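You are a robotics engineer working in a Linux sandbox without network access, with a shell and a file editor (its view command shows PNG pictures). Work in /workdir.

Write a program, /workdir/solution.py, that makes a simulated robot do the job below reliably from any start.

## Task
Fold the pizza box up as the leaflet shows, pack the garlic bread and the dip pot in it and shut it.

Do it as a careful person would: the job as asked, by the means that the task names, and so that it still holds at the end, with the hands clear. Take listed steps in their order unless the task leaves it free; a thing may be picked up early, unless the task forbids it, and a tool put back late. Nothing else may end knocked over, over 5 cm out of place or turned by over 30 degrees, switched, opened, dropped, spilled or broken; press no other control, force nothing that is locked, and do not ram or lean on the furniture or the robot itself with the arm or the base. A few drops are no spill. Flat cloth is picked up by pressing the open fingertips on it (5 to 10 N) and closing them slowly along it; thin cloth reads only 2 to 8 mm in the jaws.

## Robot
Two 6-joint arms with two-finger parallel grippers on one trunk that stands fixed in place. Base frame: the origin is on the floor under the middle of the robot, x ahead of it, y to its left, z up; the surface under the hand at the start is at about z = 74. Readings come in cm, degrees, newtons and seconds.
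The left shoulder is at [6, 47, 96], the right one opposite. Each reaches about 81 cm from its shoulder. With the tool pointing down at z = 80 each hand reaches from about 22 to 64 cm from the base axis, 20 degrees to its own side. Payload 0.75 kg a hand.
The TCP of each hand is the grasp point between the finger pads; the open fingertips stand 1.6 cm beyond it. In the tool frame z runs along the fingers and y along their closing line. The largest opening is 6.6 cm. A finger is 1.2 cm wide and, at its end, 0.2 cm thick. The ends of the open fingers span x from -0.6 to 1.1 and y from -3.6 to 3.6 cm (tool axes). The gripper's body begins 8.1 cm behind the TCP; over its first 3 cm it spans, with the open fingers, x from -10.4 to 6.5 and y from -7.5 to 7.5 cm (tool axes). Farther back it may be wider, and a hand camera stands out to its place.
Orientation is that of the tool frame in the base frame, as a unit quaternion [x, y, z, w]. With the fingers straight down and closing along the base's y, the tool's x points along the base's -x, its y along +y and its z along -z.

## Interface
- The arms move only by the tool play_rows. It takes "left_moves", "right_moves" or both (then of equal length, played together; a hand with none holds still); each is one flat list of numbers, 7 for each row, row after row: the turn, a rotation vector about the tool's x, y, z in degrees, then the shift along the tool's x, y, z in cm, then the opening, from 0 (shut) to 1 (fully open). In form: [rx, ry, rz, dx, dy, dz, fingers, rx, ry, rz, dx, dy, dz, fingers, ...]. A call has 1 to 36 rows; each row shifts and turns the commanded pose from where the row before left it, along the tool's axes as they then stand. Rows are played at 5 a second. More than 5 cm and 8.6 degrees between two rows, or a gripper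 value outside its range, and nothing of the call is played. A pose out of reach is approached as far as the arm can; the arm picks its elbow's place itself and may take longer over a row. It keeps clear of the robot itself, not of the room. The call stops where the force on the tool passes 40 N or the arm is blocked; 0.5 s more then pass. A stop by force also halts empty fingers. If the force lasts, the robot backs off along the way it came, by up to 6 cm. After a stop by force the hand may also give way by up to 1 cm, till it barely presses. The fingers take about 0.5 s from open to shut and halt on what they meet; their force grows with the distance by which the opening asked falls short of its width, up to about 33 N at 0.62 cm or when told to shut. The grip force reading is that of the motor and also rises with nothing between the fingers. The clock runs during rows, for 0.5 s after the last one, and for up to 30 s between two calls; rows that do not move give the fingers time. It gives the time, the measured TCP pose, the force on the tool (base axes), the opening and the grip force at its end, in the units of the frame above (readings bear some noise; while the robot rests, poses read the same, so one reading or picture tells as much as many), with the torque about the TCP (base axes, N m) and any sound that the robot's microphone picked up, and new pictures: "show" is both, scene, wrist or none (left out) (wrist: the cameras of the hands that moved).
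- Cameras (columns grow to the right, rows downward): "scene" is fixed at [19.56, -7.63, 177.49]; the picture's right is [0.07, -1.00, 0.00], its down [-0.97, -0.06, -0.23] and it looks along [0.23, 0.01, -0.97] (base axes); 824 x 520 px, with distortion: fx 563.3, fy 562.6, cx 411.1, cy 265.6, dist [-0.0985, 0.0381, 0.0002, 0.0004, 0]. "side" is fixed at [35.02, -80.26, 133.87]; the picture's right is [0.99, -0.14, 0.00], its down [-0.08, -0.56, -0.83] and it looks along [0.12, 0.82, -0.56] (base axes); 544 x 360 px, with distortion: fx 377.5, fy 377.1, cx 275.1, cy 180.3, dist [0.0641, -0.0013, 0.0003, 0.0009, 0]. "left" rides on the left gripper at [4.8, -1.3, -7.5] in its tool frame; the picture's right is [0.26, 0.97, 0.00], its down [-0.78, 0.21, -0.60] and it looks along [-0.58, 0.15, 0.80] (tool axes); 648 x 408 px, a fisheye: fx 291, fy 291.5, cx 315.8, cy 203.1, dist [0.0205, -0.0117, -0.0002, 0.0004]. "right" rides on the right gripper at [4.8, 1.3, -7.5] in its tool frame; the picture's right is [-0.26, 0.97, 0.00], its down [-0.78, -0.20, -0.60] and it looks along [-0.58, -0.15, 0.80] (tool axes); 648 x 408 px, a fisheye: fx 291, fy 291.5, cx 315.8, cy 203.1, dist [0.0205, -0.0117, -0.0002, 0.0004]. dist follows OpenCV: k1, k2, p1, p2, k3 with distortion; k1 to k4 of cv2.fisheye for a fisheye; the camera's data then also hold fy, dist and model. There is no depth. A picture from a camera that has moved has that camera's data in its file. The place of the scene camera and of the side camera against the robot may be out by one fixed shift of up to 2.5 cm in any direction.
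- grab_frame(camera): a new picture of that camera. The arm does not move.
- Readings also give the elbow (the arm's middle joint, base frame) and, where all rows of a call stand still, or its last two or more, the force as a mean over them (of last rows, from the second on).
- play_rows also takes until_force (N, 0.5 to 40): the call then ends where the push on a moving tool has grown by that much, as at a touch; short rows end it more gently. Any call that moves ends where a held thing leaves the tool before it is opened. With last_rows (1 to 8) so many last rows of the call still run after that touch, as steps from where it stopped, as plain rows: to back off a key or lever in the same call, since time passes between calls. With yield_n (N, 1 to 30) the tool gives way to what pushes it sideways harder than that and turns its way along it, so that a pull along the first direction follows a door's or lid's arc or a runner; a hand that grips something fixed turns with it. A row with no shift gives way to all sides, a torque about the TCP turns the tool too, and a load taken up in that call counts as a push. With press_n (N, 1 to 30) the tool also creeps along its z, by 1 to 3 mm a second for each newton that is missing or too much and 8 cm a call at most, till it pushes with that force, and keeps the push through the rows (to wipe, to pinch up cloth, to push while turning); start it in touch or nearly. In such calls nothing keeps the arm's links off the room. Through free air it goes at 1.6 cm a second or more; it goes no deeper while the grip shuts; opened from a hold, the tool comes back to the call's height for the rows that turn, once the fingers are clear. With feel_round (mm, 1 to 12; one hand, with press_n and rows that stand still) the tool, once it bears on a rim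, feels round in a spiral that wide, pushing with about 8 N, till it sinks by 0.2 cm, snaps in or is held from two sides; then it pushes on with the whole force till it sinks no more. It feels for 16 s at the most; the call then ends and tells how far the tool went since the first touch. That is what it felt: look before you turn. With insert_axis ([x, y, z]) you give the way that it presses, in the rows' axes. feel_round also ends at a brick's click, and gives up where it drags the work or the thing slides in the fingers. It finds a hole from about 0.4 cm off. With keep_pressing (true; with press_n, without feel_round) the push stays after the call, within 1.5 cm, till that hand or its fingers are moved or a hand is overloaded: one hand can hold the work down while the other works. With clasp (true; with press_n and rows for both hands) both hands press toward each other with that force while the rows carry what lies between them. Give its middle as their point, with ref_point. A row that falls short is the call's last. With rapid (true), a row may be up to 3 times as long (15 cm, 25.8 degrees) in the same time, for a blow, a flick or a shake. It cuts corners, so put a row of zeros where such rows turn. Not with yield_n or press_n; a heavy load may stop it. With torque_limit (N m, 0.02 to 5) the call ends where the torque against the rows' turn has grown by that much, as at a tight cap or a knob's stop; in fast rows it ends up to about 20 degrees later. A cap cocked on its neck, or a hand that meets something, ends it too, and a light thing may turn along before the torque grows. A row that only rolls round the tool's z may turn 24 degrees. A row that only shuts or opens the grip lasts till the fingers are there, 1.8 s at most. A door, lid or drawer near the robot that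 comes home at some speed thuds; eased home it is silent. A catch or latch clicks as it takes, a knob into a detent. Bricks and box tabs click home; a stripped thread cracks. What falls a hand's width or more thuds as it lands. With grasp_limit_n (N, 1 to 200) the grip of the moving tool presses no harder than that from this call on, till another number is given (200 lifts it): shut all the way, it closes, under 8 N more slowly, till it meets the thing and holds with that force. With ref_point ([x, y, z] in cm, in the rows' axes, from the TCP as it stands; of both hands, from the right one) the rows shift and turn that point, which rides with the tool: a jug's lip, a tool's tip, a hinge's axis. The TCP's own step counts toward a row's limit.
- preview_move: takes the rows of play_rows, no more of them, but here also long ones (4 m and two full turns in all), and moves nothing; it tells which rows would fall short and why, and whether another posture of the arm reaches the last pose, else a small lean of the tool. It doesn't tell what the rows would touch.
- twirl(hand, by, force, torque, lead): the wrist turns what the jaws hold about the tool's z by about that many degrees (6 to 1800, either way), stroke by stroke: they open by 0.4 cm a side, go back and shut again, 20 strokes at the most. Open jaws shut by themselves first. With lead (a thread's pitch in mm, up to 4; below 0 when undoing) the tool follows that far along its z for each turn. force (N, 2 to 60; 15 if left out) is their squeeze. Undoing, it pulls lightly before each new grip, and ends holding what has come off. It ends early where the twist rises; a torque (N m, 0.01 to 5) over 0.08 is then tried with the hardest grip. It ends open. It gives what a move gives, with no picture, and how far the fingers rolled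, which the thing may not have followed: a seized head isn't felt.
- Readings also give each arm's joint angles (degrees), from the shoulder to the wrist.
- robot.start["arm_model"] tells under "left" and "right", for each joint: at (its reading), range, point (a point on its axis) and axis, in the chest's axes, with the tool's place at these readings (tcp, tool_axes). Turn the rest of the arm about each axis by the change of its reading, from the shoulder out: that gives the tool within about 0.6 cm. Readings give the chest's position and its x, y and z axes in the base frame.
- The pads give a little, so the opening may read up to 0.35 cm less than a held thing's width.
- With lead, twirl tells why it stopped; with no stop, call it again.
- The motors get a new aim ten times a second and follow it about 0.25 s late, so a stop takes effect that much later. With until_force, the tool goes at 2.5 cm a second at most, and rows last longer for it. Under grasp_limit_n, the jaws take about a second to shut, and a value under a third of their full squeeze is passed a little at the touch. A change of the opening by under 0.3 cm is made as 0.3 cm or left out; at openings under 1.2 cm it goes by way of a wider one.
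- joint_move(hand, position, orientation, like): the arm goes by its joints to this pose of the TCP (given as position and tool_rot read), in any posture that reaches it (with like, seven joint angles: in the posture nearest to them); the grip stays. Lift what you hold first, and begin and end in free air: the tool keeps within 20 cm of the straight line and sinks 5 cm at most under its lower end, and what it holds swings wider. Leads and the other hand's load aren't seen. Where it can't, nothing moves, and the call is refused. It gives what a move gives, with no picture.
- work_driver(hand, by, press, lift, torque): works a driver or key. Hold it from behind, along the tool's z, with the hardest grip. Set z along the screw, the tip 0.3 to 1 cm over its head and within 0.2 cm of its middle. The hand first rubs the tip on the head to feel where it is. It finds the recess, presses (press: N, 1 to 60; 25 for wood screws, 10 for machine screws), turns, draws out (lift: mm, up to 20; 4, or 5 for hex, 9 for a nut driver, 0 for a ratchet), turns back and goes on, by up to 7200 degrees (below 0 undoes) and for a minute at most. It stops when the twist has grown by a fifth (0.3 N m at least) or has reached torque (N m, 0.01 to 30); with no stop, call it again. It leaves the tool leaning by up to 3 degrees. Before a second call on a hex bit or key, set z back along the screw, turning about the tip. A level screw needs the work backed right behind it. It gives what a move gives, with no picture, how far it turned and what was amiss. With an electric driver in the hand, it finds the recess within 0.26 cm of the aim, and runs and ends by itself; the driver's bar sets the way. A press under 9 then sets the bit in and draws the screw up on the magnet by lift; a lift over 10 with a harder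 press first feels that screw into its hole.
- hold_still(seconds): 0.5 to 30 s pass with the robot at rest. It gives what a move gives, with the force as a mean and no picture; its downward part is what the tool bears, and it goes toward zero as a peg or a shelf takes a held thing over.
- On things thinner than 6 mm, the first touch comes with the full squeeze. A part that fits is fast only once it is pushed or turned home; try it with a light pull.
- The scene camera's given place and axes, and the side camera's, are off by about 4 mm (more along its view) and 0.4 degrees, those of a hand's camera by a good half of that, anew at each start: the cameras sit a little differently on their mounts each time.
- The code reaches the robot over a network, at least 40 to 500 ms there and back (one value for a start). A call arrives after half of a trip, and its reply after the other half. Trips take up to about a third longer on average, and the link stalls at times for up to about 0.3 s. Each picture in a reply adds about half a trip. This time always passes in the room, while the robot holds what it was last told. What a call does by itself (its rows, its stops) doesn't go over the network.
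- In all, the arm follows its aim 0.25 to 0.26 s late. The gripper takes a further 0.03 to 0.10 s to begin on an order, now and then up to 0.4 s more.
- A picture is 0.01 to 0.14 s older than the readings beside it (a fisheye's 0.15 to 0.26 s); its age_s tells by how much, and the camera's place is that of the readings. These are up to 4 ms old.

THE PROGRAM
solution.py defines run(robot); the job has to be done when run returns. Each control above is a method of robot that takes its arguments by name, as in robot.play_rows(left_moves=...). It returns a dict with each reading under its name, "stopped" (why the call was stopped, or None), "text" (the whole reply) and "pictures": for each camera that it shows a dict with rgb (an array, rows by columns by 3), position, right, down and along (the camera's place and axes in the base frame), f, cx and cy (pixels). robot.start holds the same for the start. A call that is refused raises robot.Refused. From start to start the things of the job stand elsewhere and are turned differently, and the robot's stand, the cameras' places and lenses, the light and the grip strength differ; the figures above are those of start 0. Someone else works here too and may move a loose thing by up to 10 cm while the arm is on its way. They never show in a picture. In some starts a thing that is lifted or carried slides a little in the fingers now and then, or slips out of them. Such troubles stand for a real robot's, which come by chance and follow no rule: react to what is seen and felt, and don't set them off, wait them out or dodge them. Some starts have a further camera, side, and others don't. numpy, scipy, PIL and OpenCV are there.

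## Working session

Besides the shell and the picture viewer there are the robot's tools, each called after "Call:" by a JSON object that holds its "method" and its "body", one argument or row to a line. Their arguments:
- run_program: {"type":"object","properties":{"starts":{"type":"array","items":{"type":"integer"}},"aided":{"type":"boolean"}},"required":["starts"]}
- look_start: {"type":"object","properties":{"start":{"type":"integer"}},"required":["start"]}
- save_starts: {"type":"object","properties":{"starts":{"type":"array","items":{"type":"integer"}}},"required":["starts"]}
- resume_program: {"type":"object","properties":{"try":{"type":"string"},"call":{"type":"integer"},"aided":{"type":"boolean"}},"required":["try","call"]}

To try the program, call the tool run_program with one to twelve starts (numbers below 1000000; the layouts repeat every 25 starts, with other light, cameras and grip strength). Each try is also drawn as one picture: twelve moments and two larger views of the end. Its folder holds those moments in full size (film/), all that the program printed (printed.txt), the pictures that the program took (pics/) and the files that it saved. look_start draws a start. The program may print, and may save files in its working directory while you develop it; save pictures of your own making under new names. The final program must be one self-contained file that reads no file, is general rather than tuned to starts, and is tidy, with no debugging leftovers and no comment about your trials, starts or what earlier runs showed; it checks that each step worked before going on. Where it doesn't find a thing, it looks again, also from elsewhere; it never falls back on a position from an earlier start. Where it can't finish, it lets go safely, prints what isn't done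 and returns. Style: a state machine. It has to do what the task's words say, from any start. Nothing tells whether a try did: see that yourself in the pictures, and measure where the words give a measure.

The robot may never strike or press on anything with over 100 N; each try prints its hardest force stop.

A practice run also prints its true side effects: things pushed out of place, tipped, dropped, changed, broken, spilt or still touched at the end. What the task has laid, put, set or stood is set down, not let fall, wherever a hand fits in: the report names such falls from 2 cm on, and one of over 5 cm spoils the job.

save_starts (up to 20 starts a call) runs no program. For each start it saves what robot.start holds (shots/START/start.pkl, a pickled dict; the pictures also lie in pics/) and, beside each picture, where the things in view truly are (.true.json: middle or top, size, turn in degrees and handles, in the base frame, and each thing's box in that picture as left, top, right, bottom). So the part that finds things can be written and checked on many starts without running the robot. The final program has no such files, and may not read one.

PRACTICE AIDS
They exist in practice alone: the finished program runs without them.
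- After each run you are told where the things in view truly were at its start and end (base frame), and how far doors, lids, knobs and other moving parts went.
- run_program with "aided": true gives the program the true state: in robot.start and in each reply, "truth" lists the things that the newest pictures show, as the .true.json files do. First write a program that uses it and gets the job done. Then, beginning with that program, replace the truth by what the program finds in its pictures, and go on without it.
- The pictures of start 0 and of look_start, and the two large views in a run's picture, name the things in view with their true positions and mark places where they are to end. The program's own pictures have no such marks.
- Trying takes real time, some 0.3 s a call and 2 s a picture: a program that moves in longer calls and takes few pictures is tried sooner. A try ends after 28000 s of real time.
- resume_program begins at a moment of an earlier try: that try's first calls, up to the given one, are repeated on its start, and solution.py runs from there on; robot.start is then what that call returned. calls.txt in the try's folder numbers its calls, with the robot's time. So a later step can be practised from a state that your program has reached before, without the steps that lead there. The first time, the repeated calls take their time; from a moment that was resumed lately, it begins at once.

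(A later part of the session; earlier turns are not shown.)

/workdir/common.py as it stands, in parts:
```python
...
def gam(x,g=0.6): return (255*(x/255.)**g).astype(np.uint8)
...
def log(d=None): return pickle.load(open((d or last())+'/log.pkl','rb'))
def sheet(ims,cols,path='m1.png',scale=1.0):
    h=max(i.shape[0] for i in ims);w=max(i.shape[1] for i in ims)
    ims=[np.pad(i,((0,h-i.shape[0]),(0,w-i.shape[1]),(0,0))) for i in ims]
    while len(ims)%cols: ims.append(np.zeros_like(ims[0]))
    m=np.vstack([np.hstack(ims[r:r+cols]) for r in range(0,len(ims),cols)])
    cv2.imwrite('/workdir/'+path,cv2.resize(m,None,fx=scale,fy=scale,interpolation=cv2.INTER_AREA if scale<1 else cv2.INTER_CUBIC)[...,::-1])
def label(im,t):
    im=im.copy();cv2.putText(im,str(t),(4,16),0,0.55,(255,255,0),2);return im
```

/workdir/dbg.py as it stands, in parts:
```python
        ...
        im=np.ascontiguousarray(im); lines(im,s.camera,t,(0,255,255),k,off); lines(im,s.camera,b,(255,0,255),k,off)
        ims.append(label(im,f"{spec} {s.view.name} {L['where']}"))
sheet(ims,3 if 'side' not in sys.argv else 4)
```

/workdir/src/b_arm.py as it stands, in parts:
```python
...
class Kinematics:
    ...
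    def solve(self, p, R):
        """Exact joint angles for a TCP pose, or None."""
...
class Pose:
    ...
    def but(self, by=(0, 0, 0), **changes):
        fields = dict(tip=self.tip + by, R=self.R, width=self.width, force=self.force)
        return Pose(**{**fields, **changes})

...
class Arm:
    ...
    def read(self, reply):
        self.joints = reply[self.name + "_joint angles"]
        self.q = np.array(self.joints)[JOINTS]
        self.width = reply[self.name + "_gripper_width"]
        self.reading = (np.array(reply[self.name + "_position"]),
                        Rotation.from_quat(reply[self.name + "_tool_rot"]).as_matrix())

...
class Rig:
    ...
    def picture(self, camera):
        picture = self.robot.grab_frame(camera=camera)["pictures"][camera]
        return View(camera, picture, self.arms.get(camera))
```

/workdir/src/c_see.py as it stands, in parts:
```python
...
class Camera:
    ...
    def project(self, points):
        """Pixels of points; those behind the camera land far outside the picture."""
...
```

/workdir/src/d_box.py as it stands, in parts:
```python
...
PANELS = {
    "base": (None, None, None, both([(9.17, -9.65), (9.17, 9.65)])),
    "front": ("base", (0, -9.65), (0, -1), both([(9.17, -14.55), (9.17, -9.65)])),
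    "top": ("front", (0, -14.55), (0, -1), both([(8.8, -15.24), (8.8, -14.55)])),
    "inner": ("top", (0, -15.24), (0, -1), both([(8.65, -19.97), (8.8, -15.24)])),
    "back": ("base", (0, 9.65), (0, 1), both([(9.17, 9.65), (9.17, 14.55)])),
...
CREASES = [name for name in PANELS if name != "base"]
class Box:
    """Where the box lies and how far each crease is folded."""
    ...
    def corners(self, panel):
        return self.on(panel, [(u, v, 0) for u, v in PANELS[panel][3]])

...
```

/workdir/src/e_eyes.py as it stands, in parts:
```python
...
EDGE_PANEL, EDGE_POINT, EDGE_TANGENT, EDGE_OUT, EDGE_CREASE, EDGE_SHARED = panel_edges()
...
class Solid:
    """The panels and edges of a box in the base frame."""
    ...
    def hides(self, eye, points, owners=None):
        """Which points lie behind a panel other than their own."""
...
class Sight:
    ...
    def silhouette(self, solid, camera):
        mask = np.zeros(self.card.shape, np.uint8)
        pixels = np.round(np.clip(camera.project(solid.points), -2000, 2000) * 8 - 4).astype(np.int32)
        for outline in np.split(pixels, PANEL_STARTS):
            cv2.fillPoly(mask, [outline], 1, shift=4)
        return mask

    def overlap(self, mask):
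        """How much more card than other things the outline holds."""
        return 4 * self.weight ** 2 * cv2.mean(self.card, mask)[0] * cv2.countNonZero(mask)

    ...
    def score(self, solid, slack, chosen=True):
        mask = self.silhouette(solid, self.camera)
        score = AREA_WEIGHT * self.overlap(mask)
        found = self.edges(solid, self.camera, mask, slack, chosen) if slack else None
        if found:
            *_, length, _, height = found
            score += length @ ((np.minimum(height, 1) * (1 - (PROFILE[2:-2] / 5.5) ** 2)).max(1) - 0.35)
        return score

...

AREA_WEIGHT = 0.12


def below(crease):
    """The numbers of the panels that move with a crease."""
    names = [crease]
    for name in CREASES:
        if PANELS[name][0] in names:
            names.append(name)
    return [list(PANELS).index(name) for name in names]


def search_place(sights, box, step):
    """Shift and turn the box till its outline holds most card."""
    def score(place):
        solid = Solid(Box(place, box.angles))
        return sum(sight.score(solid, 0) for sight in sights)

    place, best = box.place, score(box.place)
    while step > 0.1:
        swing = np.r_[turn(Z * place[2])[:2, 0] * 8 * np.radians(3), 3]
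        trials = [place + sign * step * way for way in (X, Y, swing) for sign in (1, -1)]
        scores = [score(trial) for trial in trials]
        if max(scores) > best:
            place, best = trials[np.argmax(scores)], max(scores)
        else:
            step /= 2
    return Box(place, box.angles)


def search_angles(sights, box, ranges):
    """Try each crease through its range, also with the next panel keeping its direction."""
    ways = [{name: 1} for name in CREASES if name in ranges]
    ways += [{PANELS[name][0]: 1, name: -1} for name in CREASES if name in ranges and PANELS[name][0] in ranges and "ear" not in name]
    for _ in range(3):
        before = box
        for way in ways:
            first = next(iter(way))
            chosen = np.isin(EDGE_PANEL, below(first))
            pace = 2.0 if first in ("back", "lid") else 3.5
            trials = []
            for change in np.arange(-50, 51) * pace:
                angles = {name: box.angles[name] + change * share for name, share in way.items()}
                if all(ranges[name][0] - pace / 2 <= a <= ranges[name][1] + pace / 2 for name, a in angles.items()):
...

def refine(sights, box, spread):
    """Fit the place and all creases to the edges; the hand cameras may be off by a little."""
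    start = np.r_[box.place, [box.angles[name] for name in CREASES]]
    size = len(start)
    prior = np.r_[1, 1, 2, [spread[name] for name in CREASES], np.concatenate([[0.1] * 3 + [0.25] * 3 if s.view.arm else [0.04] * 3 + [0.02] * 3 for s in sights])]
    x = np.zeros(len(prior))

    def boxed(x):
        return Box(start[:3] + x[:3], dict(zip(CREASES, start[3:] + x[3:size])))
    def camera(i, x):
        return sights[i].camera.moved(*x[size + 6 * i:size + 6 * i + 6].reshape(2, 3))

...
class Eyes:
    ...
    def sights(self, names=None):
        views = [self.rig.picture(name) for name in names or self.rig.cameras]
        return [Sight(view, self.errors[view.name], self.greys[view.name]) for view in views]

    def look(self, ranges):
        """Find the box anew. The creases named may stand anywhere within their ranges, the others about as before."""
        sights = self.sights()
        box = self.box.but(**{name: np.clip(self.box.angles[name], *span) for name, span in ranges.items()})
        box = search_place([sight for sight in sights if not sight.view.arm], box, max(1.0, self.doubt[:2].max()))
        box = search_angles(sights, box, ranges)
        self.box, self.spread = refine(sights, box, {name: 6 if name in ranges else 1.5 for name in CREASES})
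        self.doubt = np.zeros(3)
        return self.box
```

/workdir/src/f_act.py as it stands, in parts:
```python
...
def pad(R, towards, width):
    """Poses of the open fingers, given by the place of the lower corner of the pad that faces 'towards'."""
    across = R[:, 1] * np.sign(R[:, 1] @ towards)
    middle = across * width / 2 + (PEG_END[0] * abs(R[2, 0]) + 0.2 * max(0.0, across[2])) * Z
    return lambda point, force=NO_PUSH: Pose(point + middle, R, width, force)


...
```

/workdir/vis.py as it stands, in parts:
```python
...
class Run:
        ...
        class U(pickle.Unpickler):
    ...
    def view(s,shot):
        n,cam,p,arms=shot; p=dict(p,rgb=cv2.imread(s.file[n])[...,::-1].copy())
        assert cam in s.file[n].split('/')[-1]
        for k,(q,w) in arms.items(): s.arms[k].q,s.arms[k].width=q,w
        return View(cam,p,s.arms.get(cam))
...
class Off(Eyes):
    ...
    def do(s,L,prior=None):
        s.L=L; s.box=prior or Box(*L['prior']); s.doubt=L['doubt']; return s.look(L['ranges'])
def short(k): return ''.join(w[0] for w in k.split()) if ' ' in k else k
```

View /workdir/m1.png

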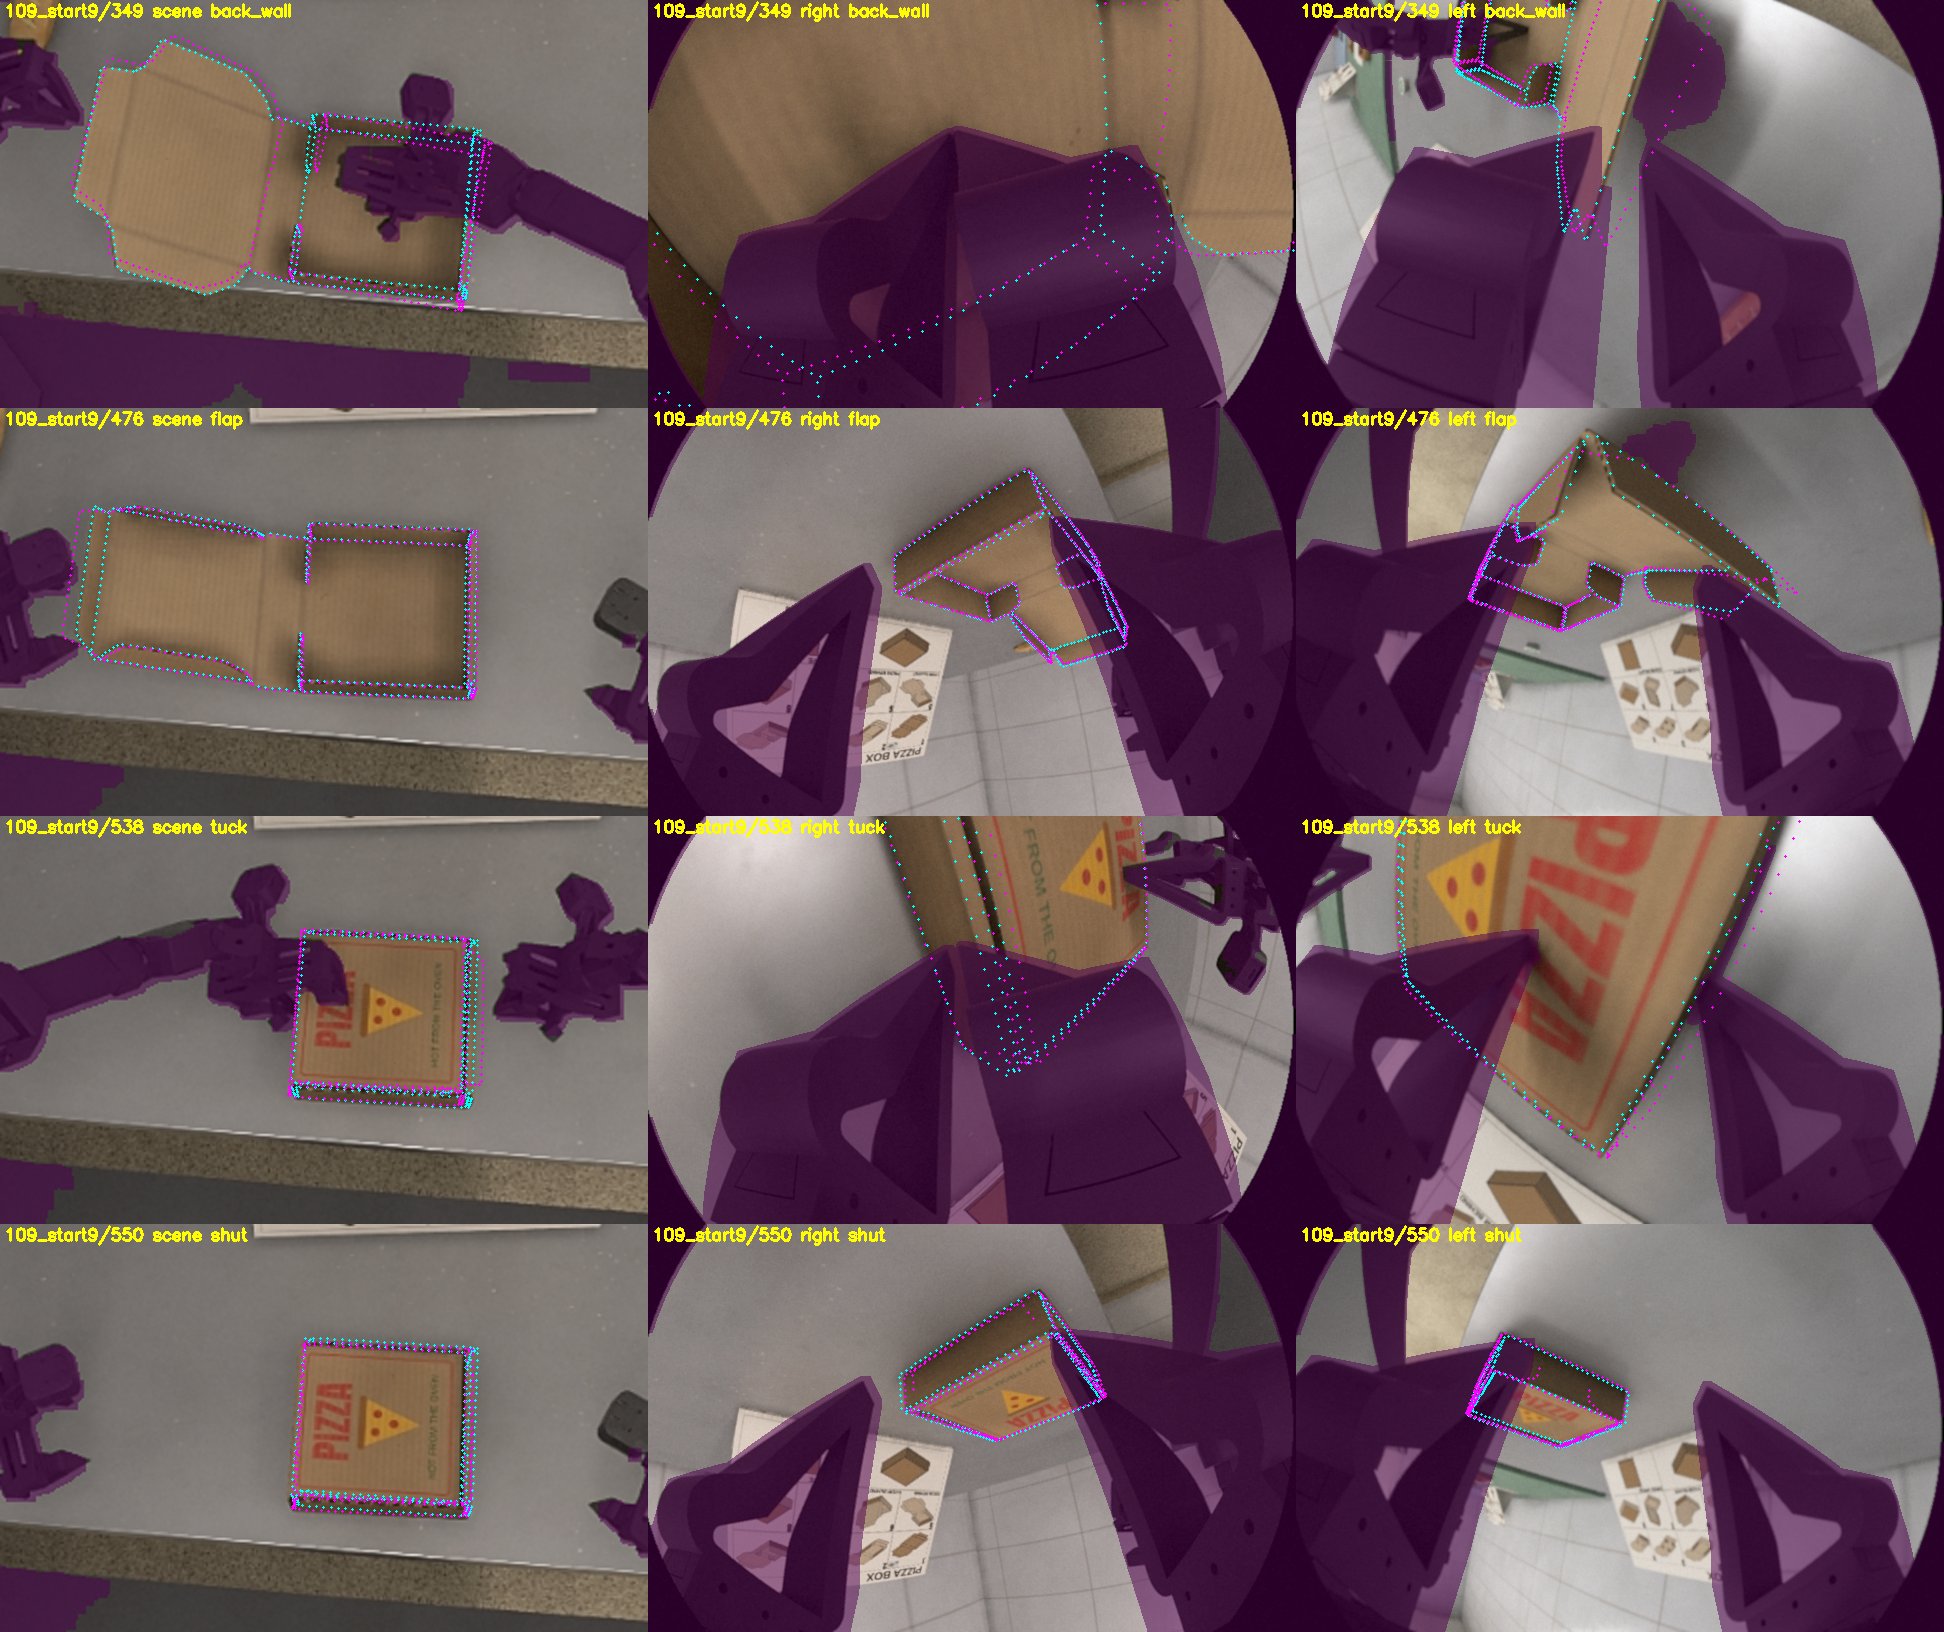

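```bash
cd /workdir; python3 - <<'E'
s=open('src/e_eyes.py').read()
a=s.index("AREA_WEIGHT = 0.12"); b=s.index("def refine(")
s=s[:a]+'''def below(crease):
    """The numbers of the panels that move with a crease."""
    names = [crease]
    for name in CREASES:
        if PANELS[name][0] in names:
            names.append(name)
    return [list(PANELS).index(name) for name in names]


class Search:
    """Looks for the box that fits the sights best. Ranges give the least, the likely and the most angle of creases."""

    def __init__(self, sights, expected, ranges, doubt):
        self.sights, self.expected, self.ranges, self.doubt = sights, expected, ranges, doubt + [1, 1, 2]
        self.ways = [{name: 1} for name in CREASES if name in ranges]
        self.ways += [{PANELS[name][0]: 1, name: -1} for name in ("top", "lid") if name in ranges and PANELS[name][0] in ranges]

    def score(self, box, slack, chosen=True):
        surprise = np.r_[(box.place - self.expected.place) / self.doubt, [(box.angles[n] - self.expected.angles[n]) / 6 for n in self.ranges]]
        solid = Solid(box)
        return sum(sight.score(solid, slack, chosen) for sight in self.sights) - 12 * np.log1p(surprise ** 2).sum()

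    def leap(self, box):
        """Wherever the box's outline holds most card in the scene picture."""
        sight, reach, best = self.sights[0], 40, (-np.inf, None)
        card = np.pad(sight.card, reach)
        for angle in np.arange(-12 - self.doubt[2], 12.1 + self.doubt[2], 3):
            turned = Box(box.place + angle * Z, box.angles)
            mask = sight.silhouette(Solid(turned), sight.camera)
            x, y, w, h = cv2.boundingRect(mask)
            fits = cv2.matchTemplate(card[y:y + h + 2 * reach, x:x + w + 2 * reach], mask[y:y + h, x:x + w].astype(np.float32), cv2.TM_CCORR)
            _, fit, _, at = cv2.minMaxLoc(fits)
            if fit > best[0]:
                pixels = sight.camera.project(turned.origin + np.array([0 * X, X, Y]))
                shift = np.linalg.solve((pixels[1:] - pixels[0]).T, 2.0 * (np.array(at) - reach))
                best = (fit, Box(turned.place + [*shift, 0], box.angles))
        return best[1]

    def shift(self, box, slack):
        step, best = 2 * slack, self.score(box, slack)
        while step > slack / 3:
            swing = np.r_[box.U[:2] * np.sign(box.V[1]) * 6 * np.radians(3), 3]
            trials = [Box(box.place + sign * step * way, box.angles) for way in (X, Y, swing) for sign in (1, -1)]
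            scores = [self.score(trial, slack) for trial in trials]
            if max(scores) > best:
                box, best = trials[np.argmax(scores)], max(scores)
            else:
                step /= 2
        return box

    def fold(self, box, slack):
        """Try each crease through its range, also with the next panel keeping its direction."""
        for way in self.ways:
            first = next(iter(way))
            chosen = np.isin(EDGE_PANEL, below(first))
            pace = slack * (7 if first in ("back", "lid") and len(way) == 1 else 14)
            trials = [box]
            for change in np.r_[-60:0, 1:61] * pace:
                angles = {name: box.angles[name] + change * share for name, share in way.items()}
                if all(self.ranges[name][0] - pace / 2 <= a <= self.ranges[name][2] + pace / 2 for name, a in angles.items()):
                    trials.append(box.but(**angles))
            box = max(trials, key=lambda trial: self.score(trial, slack, chosen))
        return box

    def best(self):
        starts = [self.expected, self.leap(self.expected)]
        if np.all(np.abs(starts[1].place - starts[0].place) < [0.6, 0.6, 2.5]):
            starts.pop()
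        box = max((self.shift(self.fold(box, 0.5), 0.5) for box in starts), key=lambda box: self.score(box, 0.5))
        for slack in (0.5, 0.3, 0.25):
            box = self.shift(self.fold(box, slack), slack)
        return box


'''+s[b:]
s=s.replace("score = AREA_WEIGHT * self.overlap(mask)","score = 0.12 * self.overlap(mask)")
a=s.index("        box = self.box.but(**{name: np.clip"); b=s.index("        self.box, self.spread = refine")
s=s[:a]+'''        expected = self.box.but(**{name: likely for name, (_, likely, _) in ranges.items()})
        box = Search(sights, expected, ranges, self.doubt).best()
'''+s[b:]
open('src/e_eyes.py','w').write(s)
s=open('vis.py').read()
s=s.replace("s.doubt=L['doubt']; return s.look(L['ranges'])","s.doubt=L['doubt']; return s.look(triples(L,s.box))")
s+='''
LIKELY={('side',0,30):8,('side',0,110):88,('ear',-60,5):-33,('ear',-50,110):86,('front',0,20):6,('top',0,60):35,('top',0,100):72,('front',0,25):8,('front',0,22):8,('front',0,70):50,
 ('front',35,95):90,('top',60,105):85,('inner',0,105):95,('back',0,22):2,('lid',0,22):2,('back',0,70):30,('lid',0,35):8,('wing',0,90):45,('back',0,25):3,('wing',20,125):93,
 ('back',80,95):89,('lid',55,85):64,('back',78,95):88,('lid',70,97):88,('flap',20,105):88,('back',20,95):88,('lid',20,100):94,('flap',20,100):85}
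def triples(L,box):
    R={}
    for k,v in L['ranges'].items():
        if len(v)==3: R[k]=v; continue
        m=LIKELY.get((k.split()[-1],*v),np.clip(box.angles[k],*v))
        if k=='flap' and v==(-10,85) and L['true'][1][k]>20: m=57
        R[k]=(v[0],m,v[1])
    return R
'''
open('vis.py','w').write(s)
E
(python3 ev.py 109_start9 noside > e1.txt &  python3 ev.py 109_start7 noside > e2.txt; wait); cat e1.txt e2.txt
```

```text
_start9 186 fold_ear [-0.12 0.05 0.1] *ns=87-11(1.2) *nfe=85-5(2.7)
_start9 212 fold_ear [-0.16 -0.03 -0.2] 
_start9 239 loosen [-0.20 -0.04 -0.0] 
_start9 247 loosen [-0.20 -0.09 0.0] 
_start9 274 hook [-0.12 -0.03 0.1] *top=34-3(2.6)
_start9 326 front_wall [-0.14 0.02 -0.0] *top=83+13(3.7) *inner=96-3(4.0) nfe=90-4(1.3) ffe=90-4(1.3)
_start9 409 crease_wings [0.04 -0.12 0.4] *back=3-3(1.4)
_start9 429 crease_wings [0.09 -0.11 0.4] *back=3-3(2.8)
_start9 438 crease_wings [-0.11 -0.05 -0.1] *nw=102-27(1.9)
_start9 466 flap [-0.17 -0.07 0.0] *lid=5-3(2.3)
_start9 538 tuck [0.14 0.02 0.0] *flap=87-17(2.2)
_start9 550 shut [-0.37 0.25 0.3] *lid=94-3(1.7)
109_start9 54 looks 0.7s each place rms [0.11, 0.07, 0.18]
_start7 106 fold_side [-0.05 0.01 0.1] *fs=1+3(2.6)
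_start7 130 fold_side [-0.06 -0.01 0.2] *fs=13+3(2.9)
_start7 197 fold_side [-0.08 0.04 0.1] *ns=87-7(1.1) *nbe=-8+3(1.5)
_start7 235 fold_ear [-0.16 0.05 -0.0] *ns=88-9(1.1)
_start7 254 fold_ear [-0.20 0.01 -0.1] ffe=-27-5(1.2)
_start7 261 fold_ear [-0.16 -0.07 0.1] 
_start7 281 hook [-0.22 0.06 0.3] 
_start7 288 loosen [-0.21 0.05 -0.1] 
_start7 304 loosen [-0.18 0.01 -0.0] 
_start7 313 bend_top [-0.17 -0.05 0.0] *front=0+4(2.6) *top=6-5(5.0) inner=5-5(1.5)
_start7 379 front_wall [-0.22 0.07 -0.1] *front=90-3(1.3) *top=82+13(3.7) *inner=98-4(4.0) ffe=90-4(1.3)
_start7 493 crease_wings [-0.08 0.03 -0.1] *nw=102-22(1.7)
_start7 512 back_wall [-0.02 0.18 0.4] *lid=6+3(2.1)
_start7 521 flap [-0.11 -0.09 0.2] *lid=4+3(2.5) *flap=0-3(3.2)
_start7 587 tuck [-0.04 0.02 0.1] fbe=90-4(1.1)
_start7 599 tuck [0.02 -0.08 -0.2] *back=90-4(1.2) *lid=86+5(1.1) *flap=42-5(3.5)
_start7 617 tuck [0.05 0.02 -0.4] *flap=90-13(2.0)
109_start7 63 looks 0.7s each place rms [0.1, 0.06, 0.22]
```

```bash
cd /workdir; cat > dz.py <<'E'
"""dz.py RUN/n/panel,...: zoom on a panel, raw and with truth (cyan) / estimate (magenta)"""
exec(open('vis.py').read())
ims=[]
for spec in sys.argv[1].split(','):
    name,n,pn=spec.split('/'); pn=[k for k in PANELS if short(k)==pn][0]; r=Run(name); e=Off(r); e.skip=() if 'side' in sys.argv else ('side',)
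    L=r.at(int(n)); b=e.do(L); t=Box(*L['true']); S=e.sights()
    for tag,x in (('true',t),('est',b)):
        so=Solid(x); ch=np.isin(EDGE_PANEL,below(pn)); print('  ',tag,' '.join(f"{s.view.name} a{s.score(so,0):.0f} e{s.score(so,.25,ch)-s.score(so,0):.0f}" for s in S),'%.0f'%x.angles[pn])
    for s in S:
        c=s.camera.project(t.corners(pn)); k=min(6,520/(np.ptp(c[:,0])+20),330/(np.ptp(c[:,1])+20)); mid=(c.min(0)+c.max(0))/2
        M=np.array([[k,0,260-k*mid[0]],[0,k,165-k*mid[1]]]); im=cv2.warpAffine(gam(s.view.rgb,.7),M,(520,330),flags=cv2.INTER_CUBIC)
        for x,col in ((t,(0,255,255)),(b,(255,0,255))):
            so=Solid(x); vis=so.sharp&~so.hides(s.camera.position,so.points,EDGE_PANEL)&(EDGE_PANEL==list(PANELS).index(pn))
            for p in s.camera.project(so.points[vis]):
                if abs(p).max()<2000: cv2.circle(im,tuple(np.round(M@[*p,1]).astype(int)),1,col,-1)
        ims.append(label(im,f"{spec} {s.view.name}"))
sheet(ims,3 if 'side' not in sys.argv else 4)
E
python3 dz.py 109_start9/186/ns,109_start9/438/nw,109_start7/197/ns
```

```text
   true scene a2337 e166 right a570 e77 left a940 e30 87
   est scene a2338 e229 right a570 e41 left a940 e21 76
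   true scene a1347 e76 right a1008 e67 left a101 e0 102
   est scene a1352 e139 right a1005 e23 left a103 e0 75
   true scene a2556 e247 right a897 e65 left a531 e39 87
   est scene a2555 e274 right a897 e51 left a534 e32 80
```

View /workdir/m1.png

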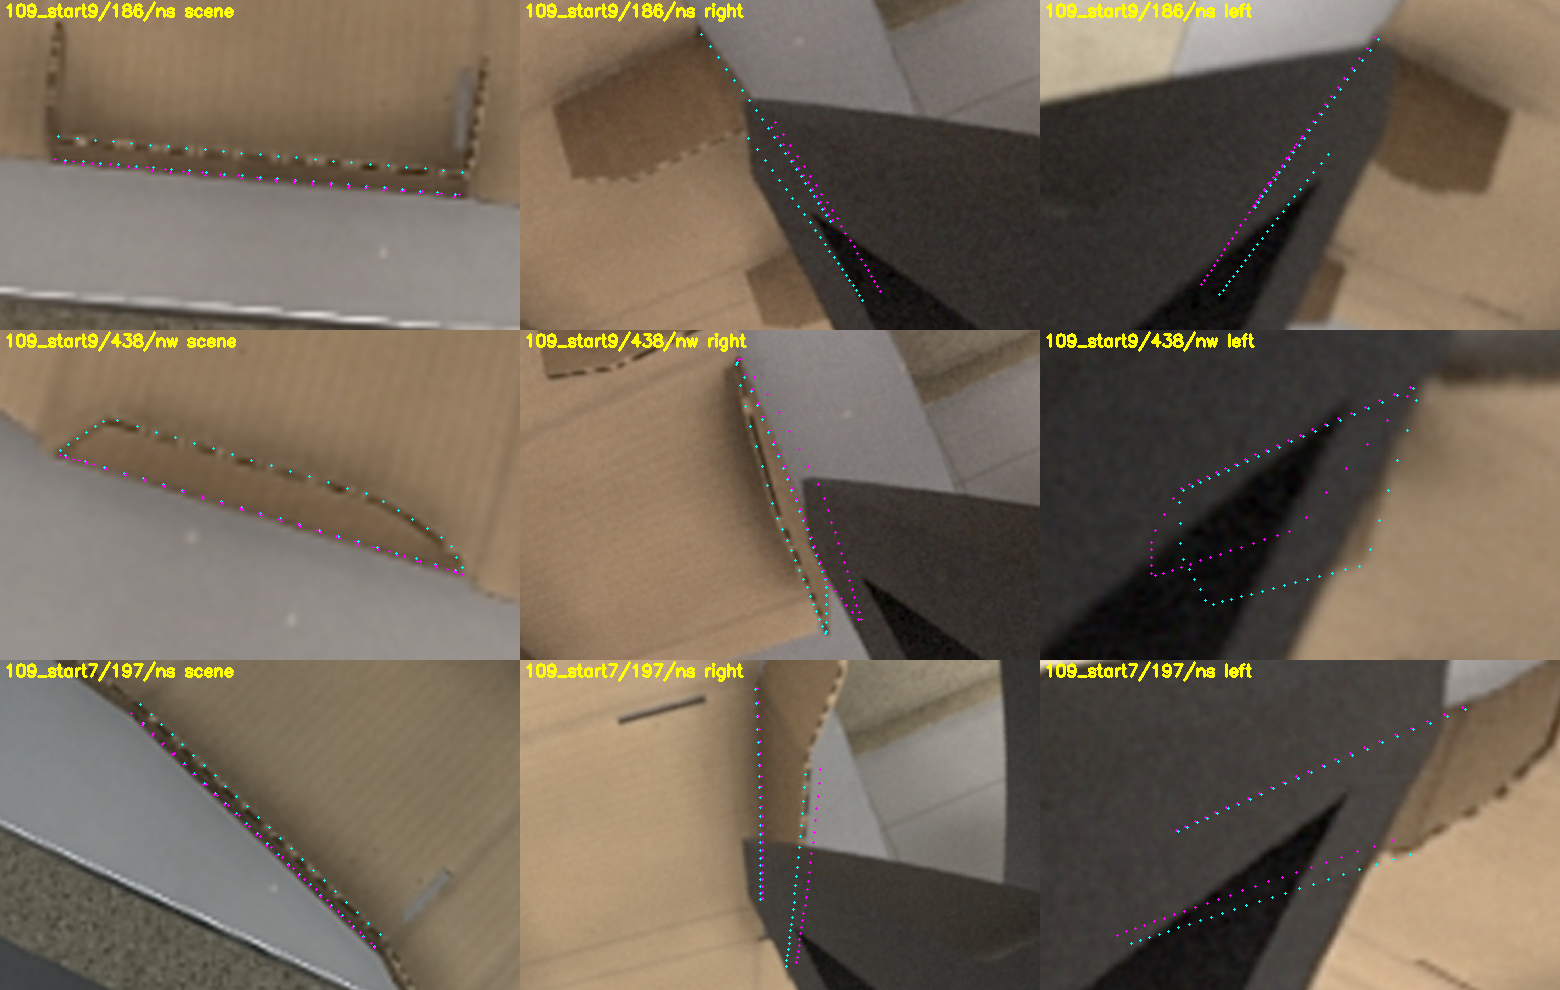

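```bash
cd /workdir; cat > o17.py <<'E'
exec(open('vis.py').read())
ims=[]
for spec in sys.argv[1].split(','):
    name,n=spec.split('/'); r=Run(name); e=Off(r); e.skip=('side',); e.L=L=r.at(int(n)); t=Box(*L['true'])
    for s in e.sights()[:2]:
        g=np.log(s.view.light/s.level+.1).astype(np.float32)
        gx,gy=cv2.Sobel(g,-1,1,0,scale=1/8),cv2.Sobel(g,-1,0,1,scale=1/8)
        a,b,c=(cv2.GaussianBlur(x,(0,0),1.5) for x in (gx*gx,gx*gy,gy*gy)); m=np.sqrt(np.maximum(0,(a+c)/2-np.sqrt(((a-c)/2)**2+b*b)))
        print(spec,s.view.name,'noise',np.round(np.median(m[s.view.brown>.14]),4))
        for im in (gam(s.view.rgb,.8),cv2.cvtColor(np.clip(m*255/.04,0,255).astype(np.uint8),cv2.COLOR_GRAY2RGB)):
            k=1.5 if s.view.name=='scene' else 1; mid=s.camera.project(t.at(0,5)); M=np.array([[k,0,220-k*mid[0]],[0,k,140-k*mid[1]]])
            ims.append(cv2.warpAffine(im,M,(440,280),flags=cv2.INTER_CUBIC))
sheet(ims,4)
E
python3 o17.py 109_start9/476,109_start7/261,107_start2/300,107_start5/250
```

```text
109_start9/476 scene noise 0.0055
109_start9/476 right noise 0.0069
109_start7/261 scene noise 0.0045
109_start7/261 right noise 0.0039
107_start2/300 scene noise 0.0054
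107_start2/300 right noise 0.0038
107_start5/250 scene noise 0.006
107_start5/250 right noise 0.006
```

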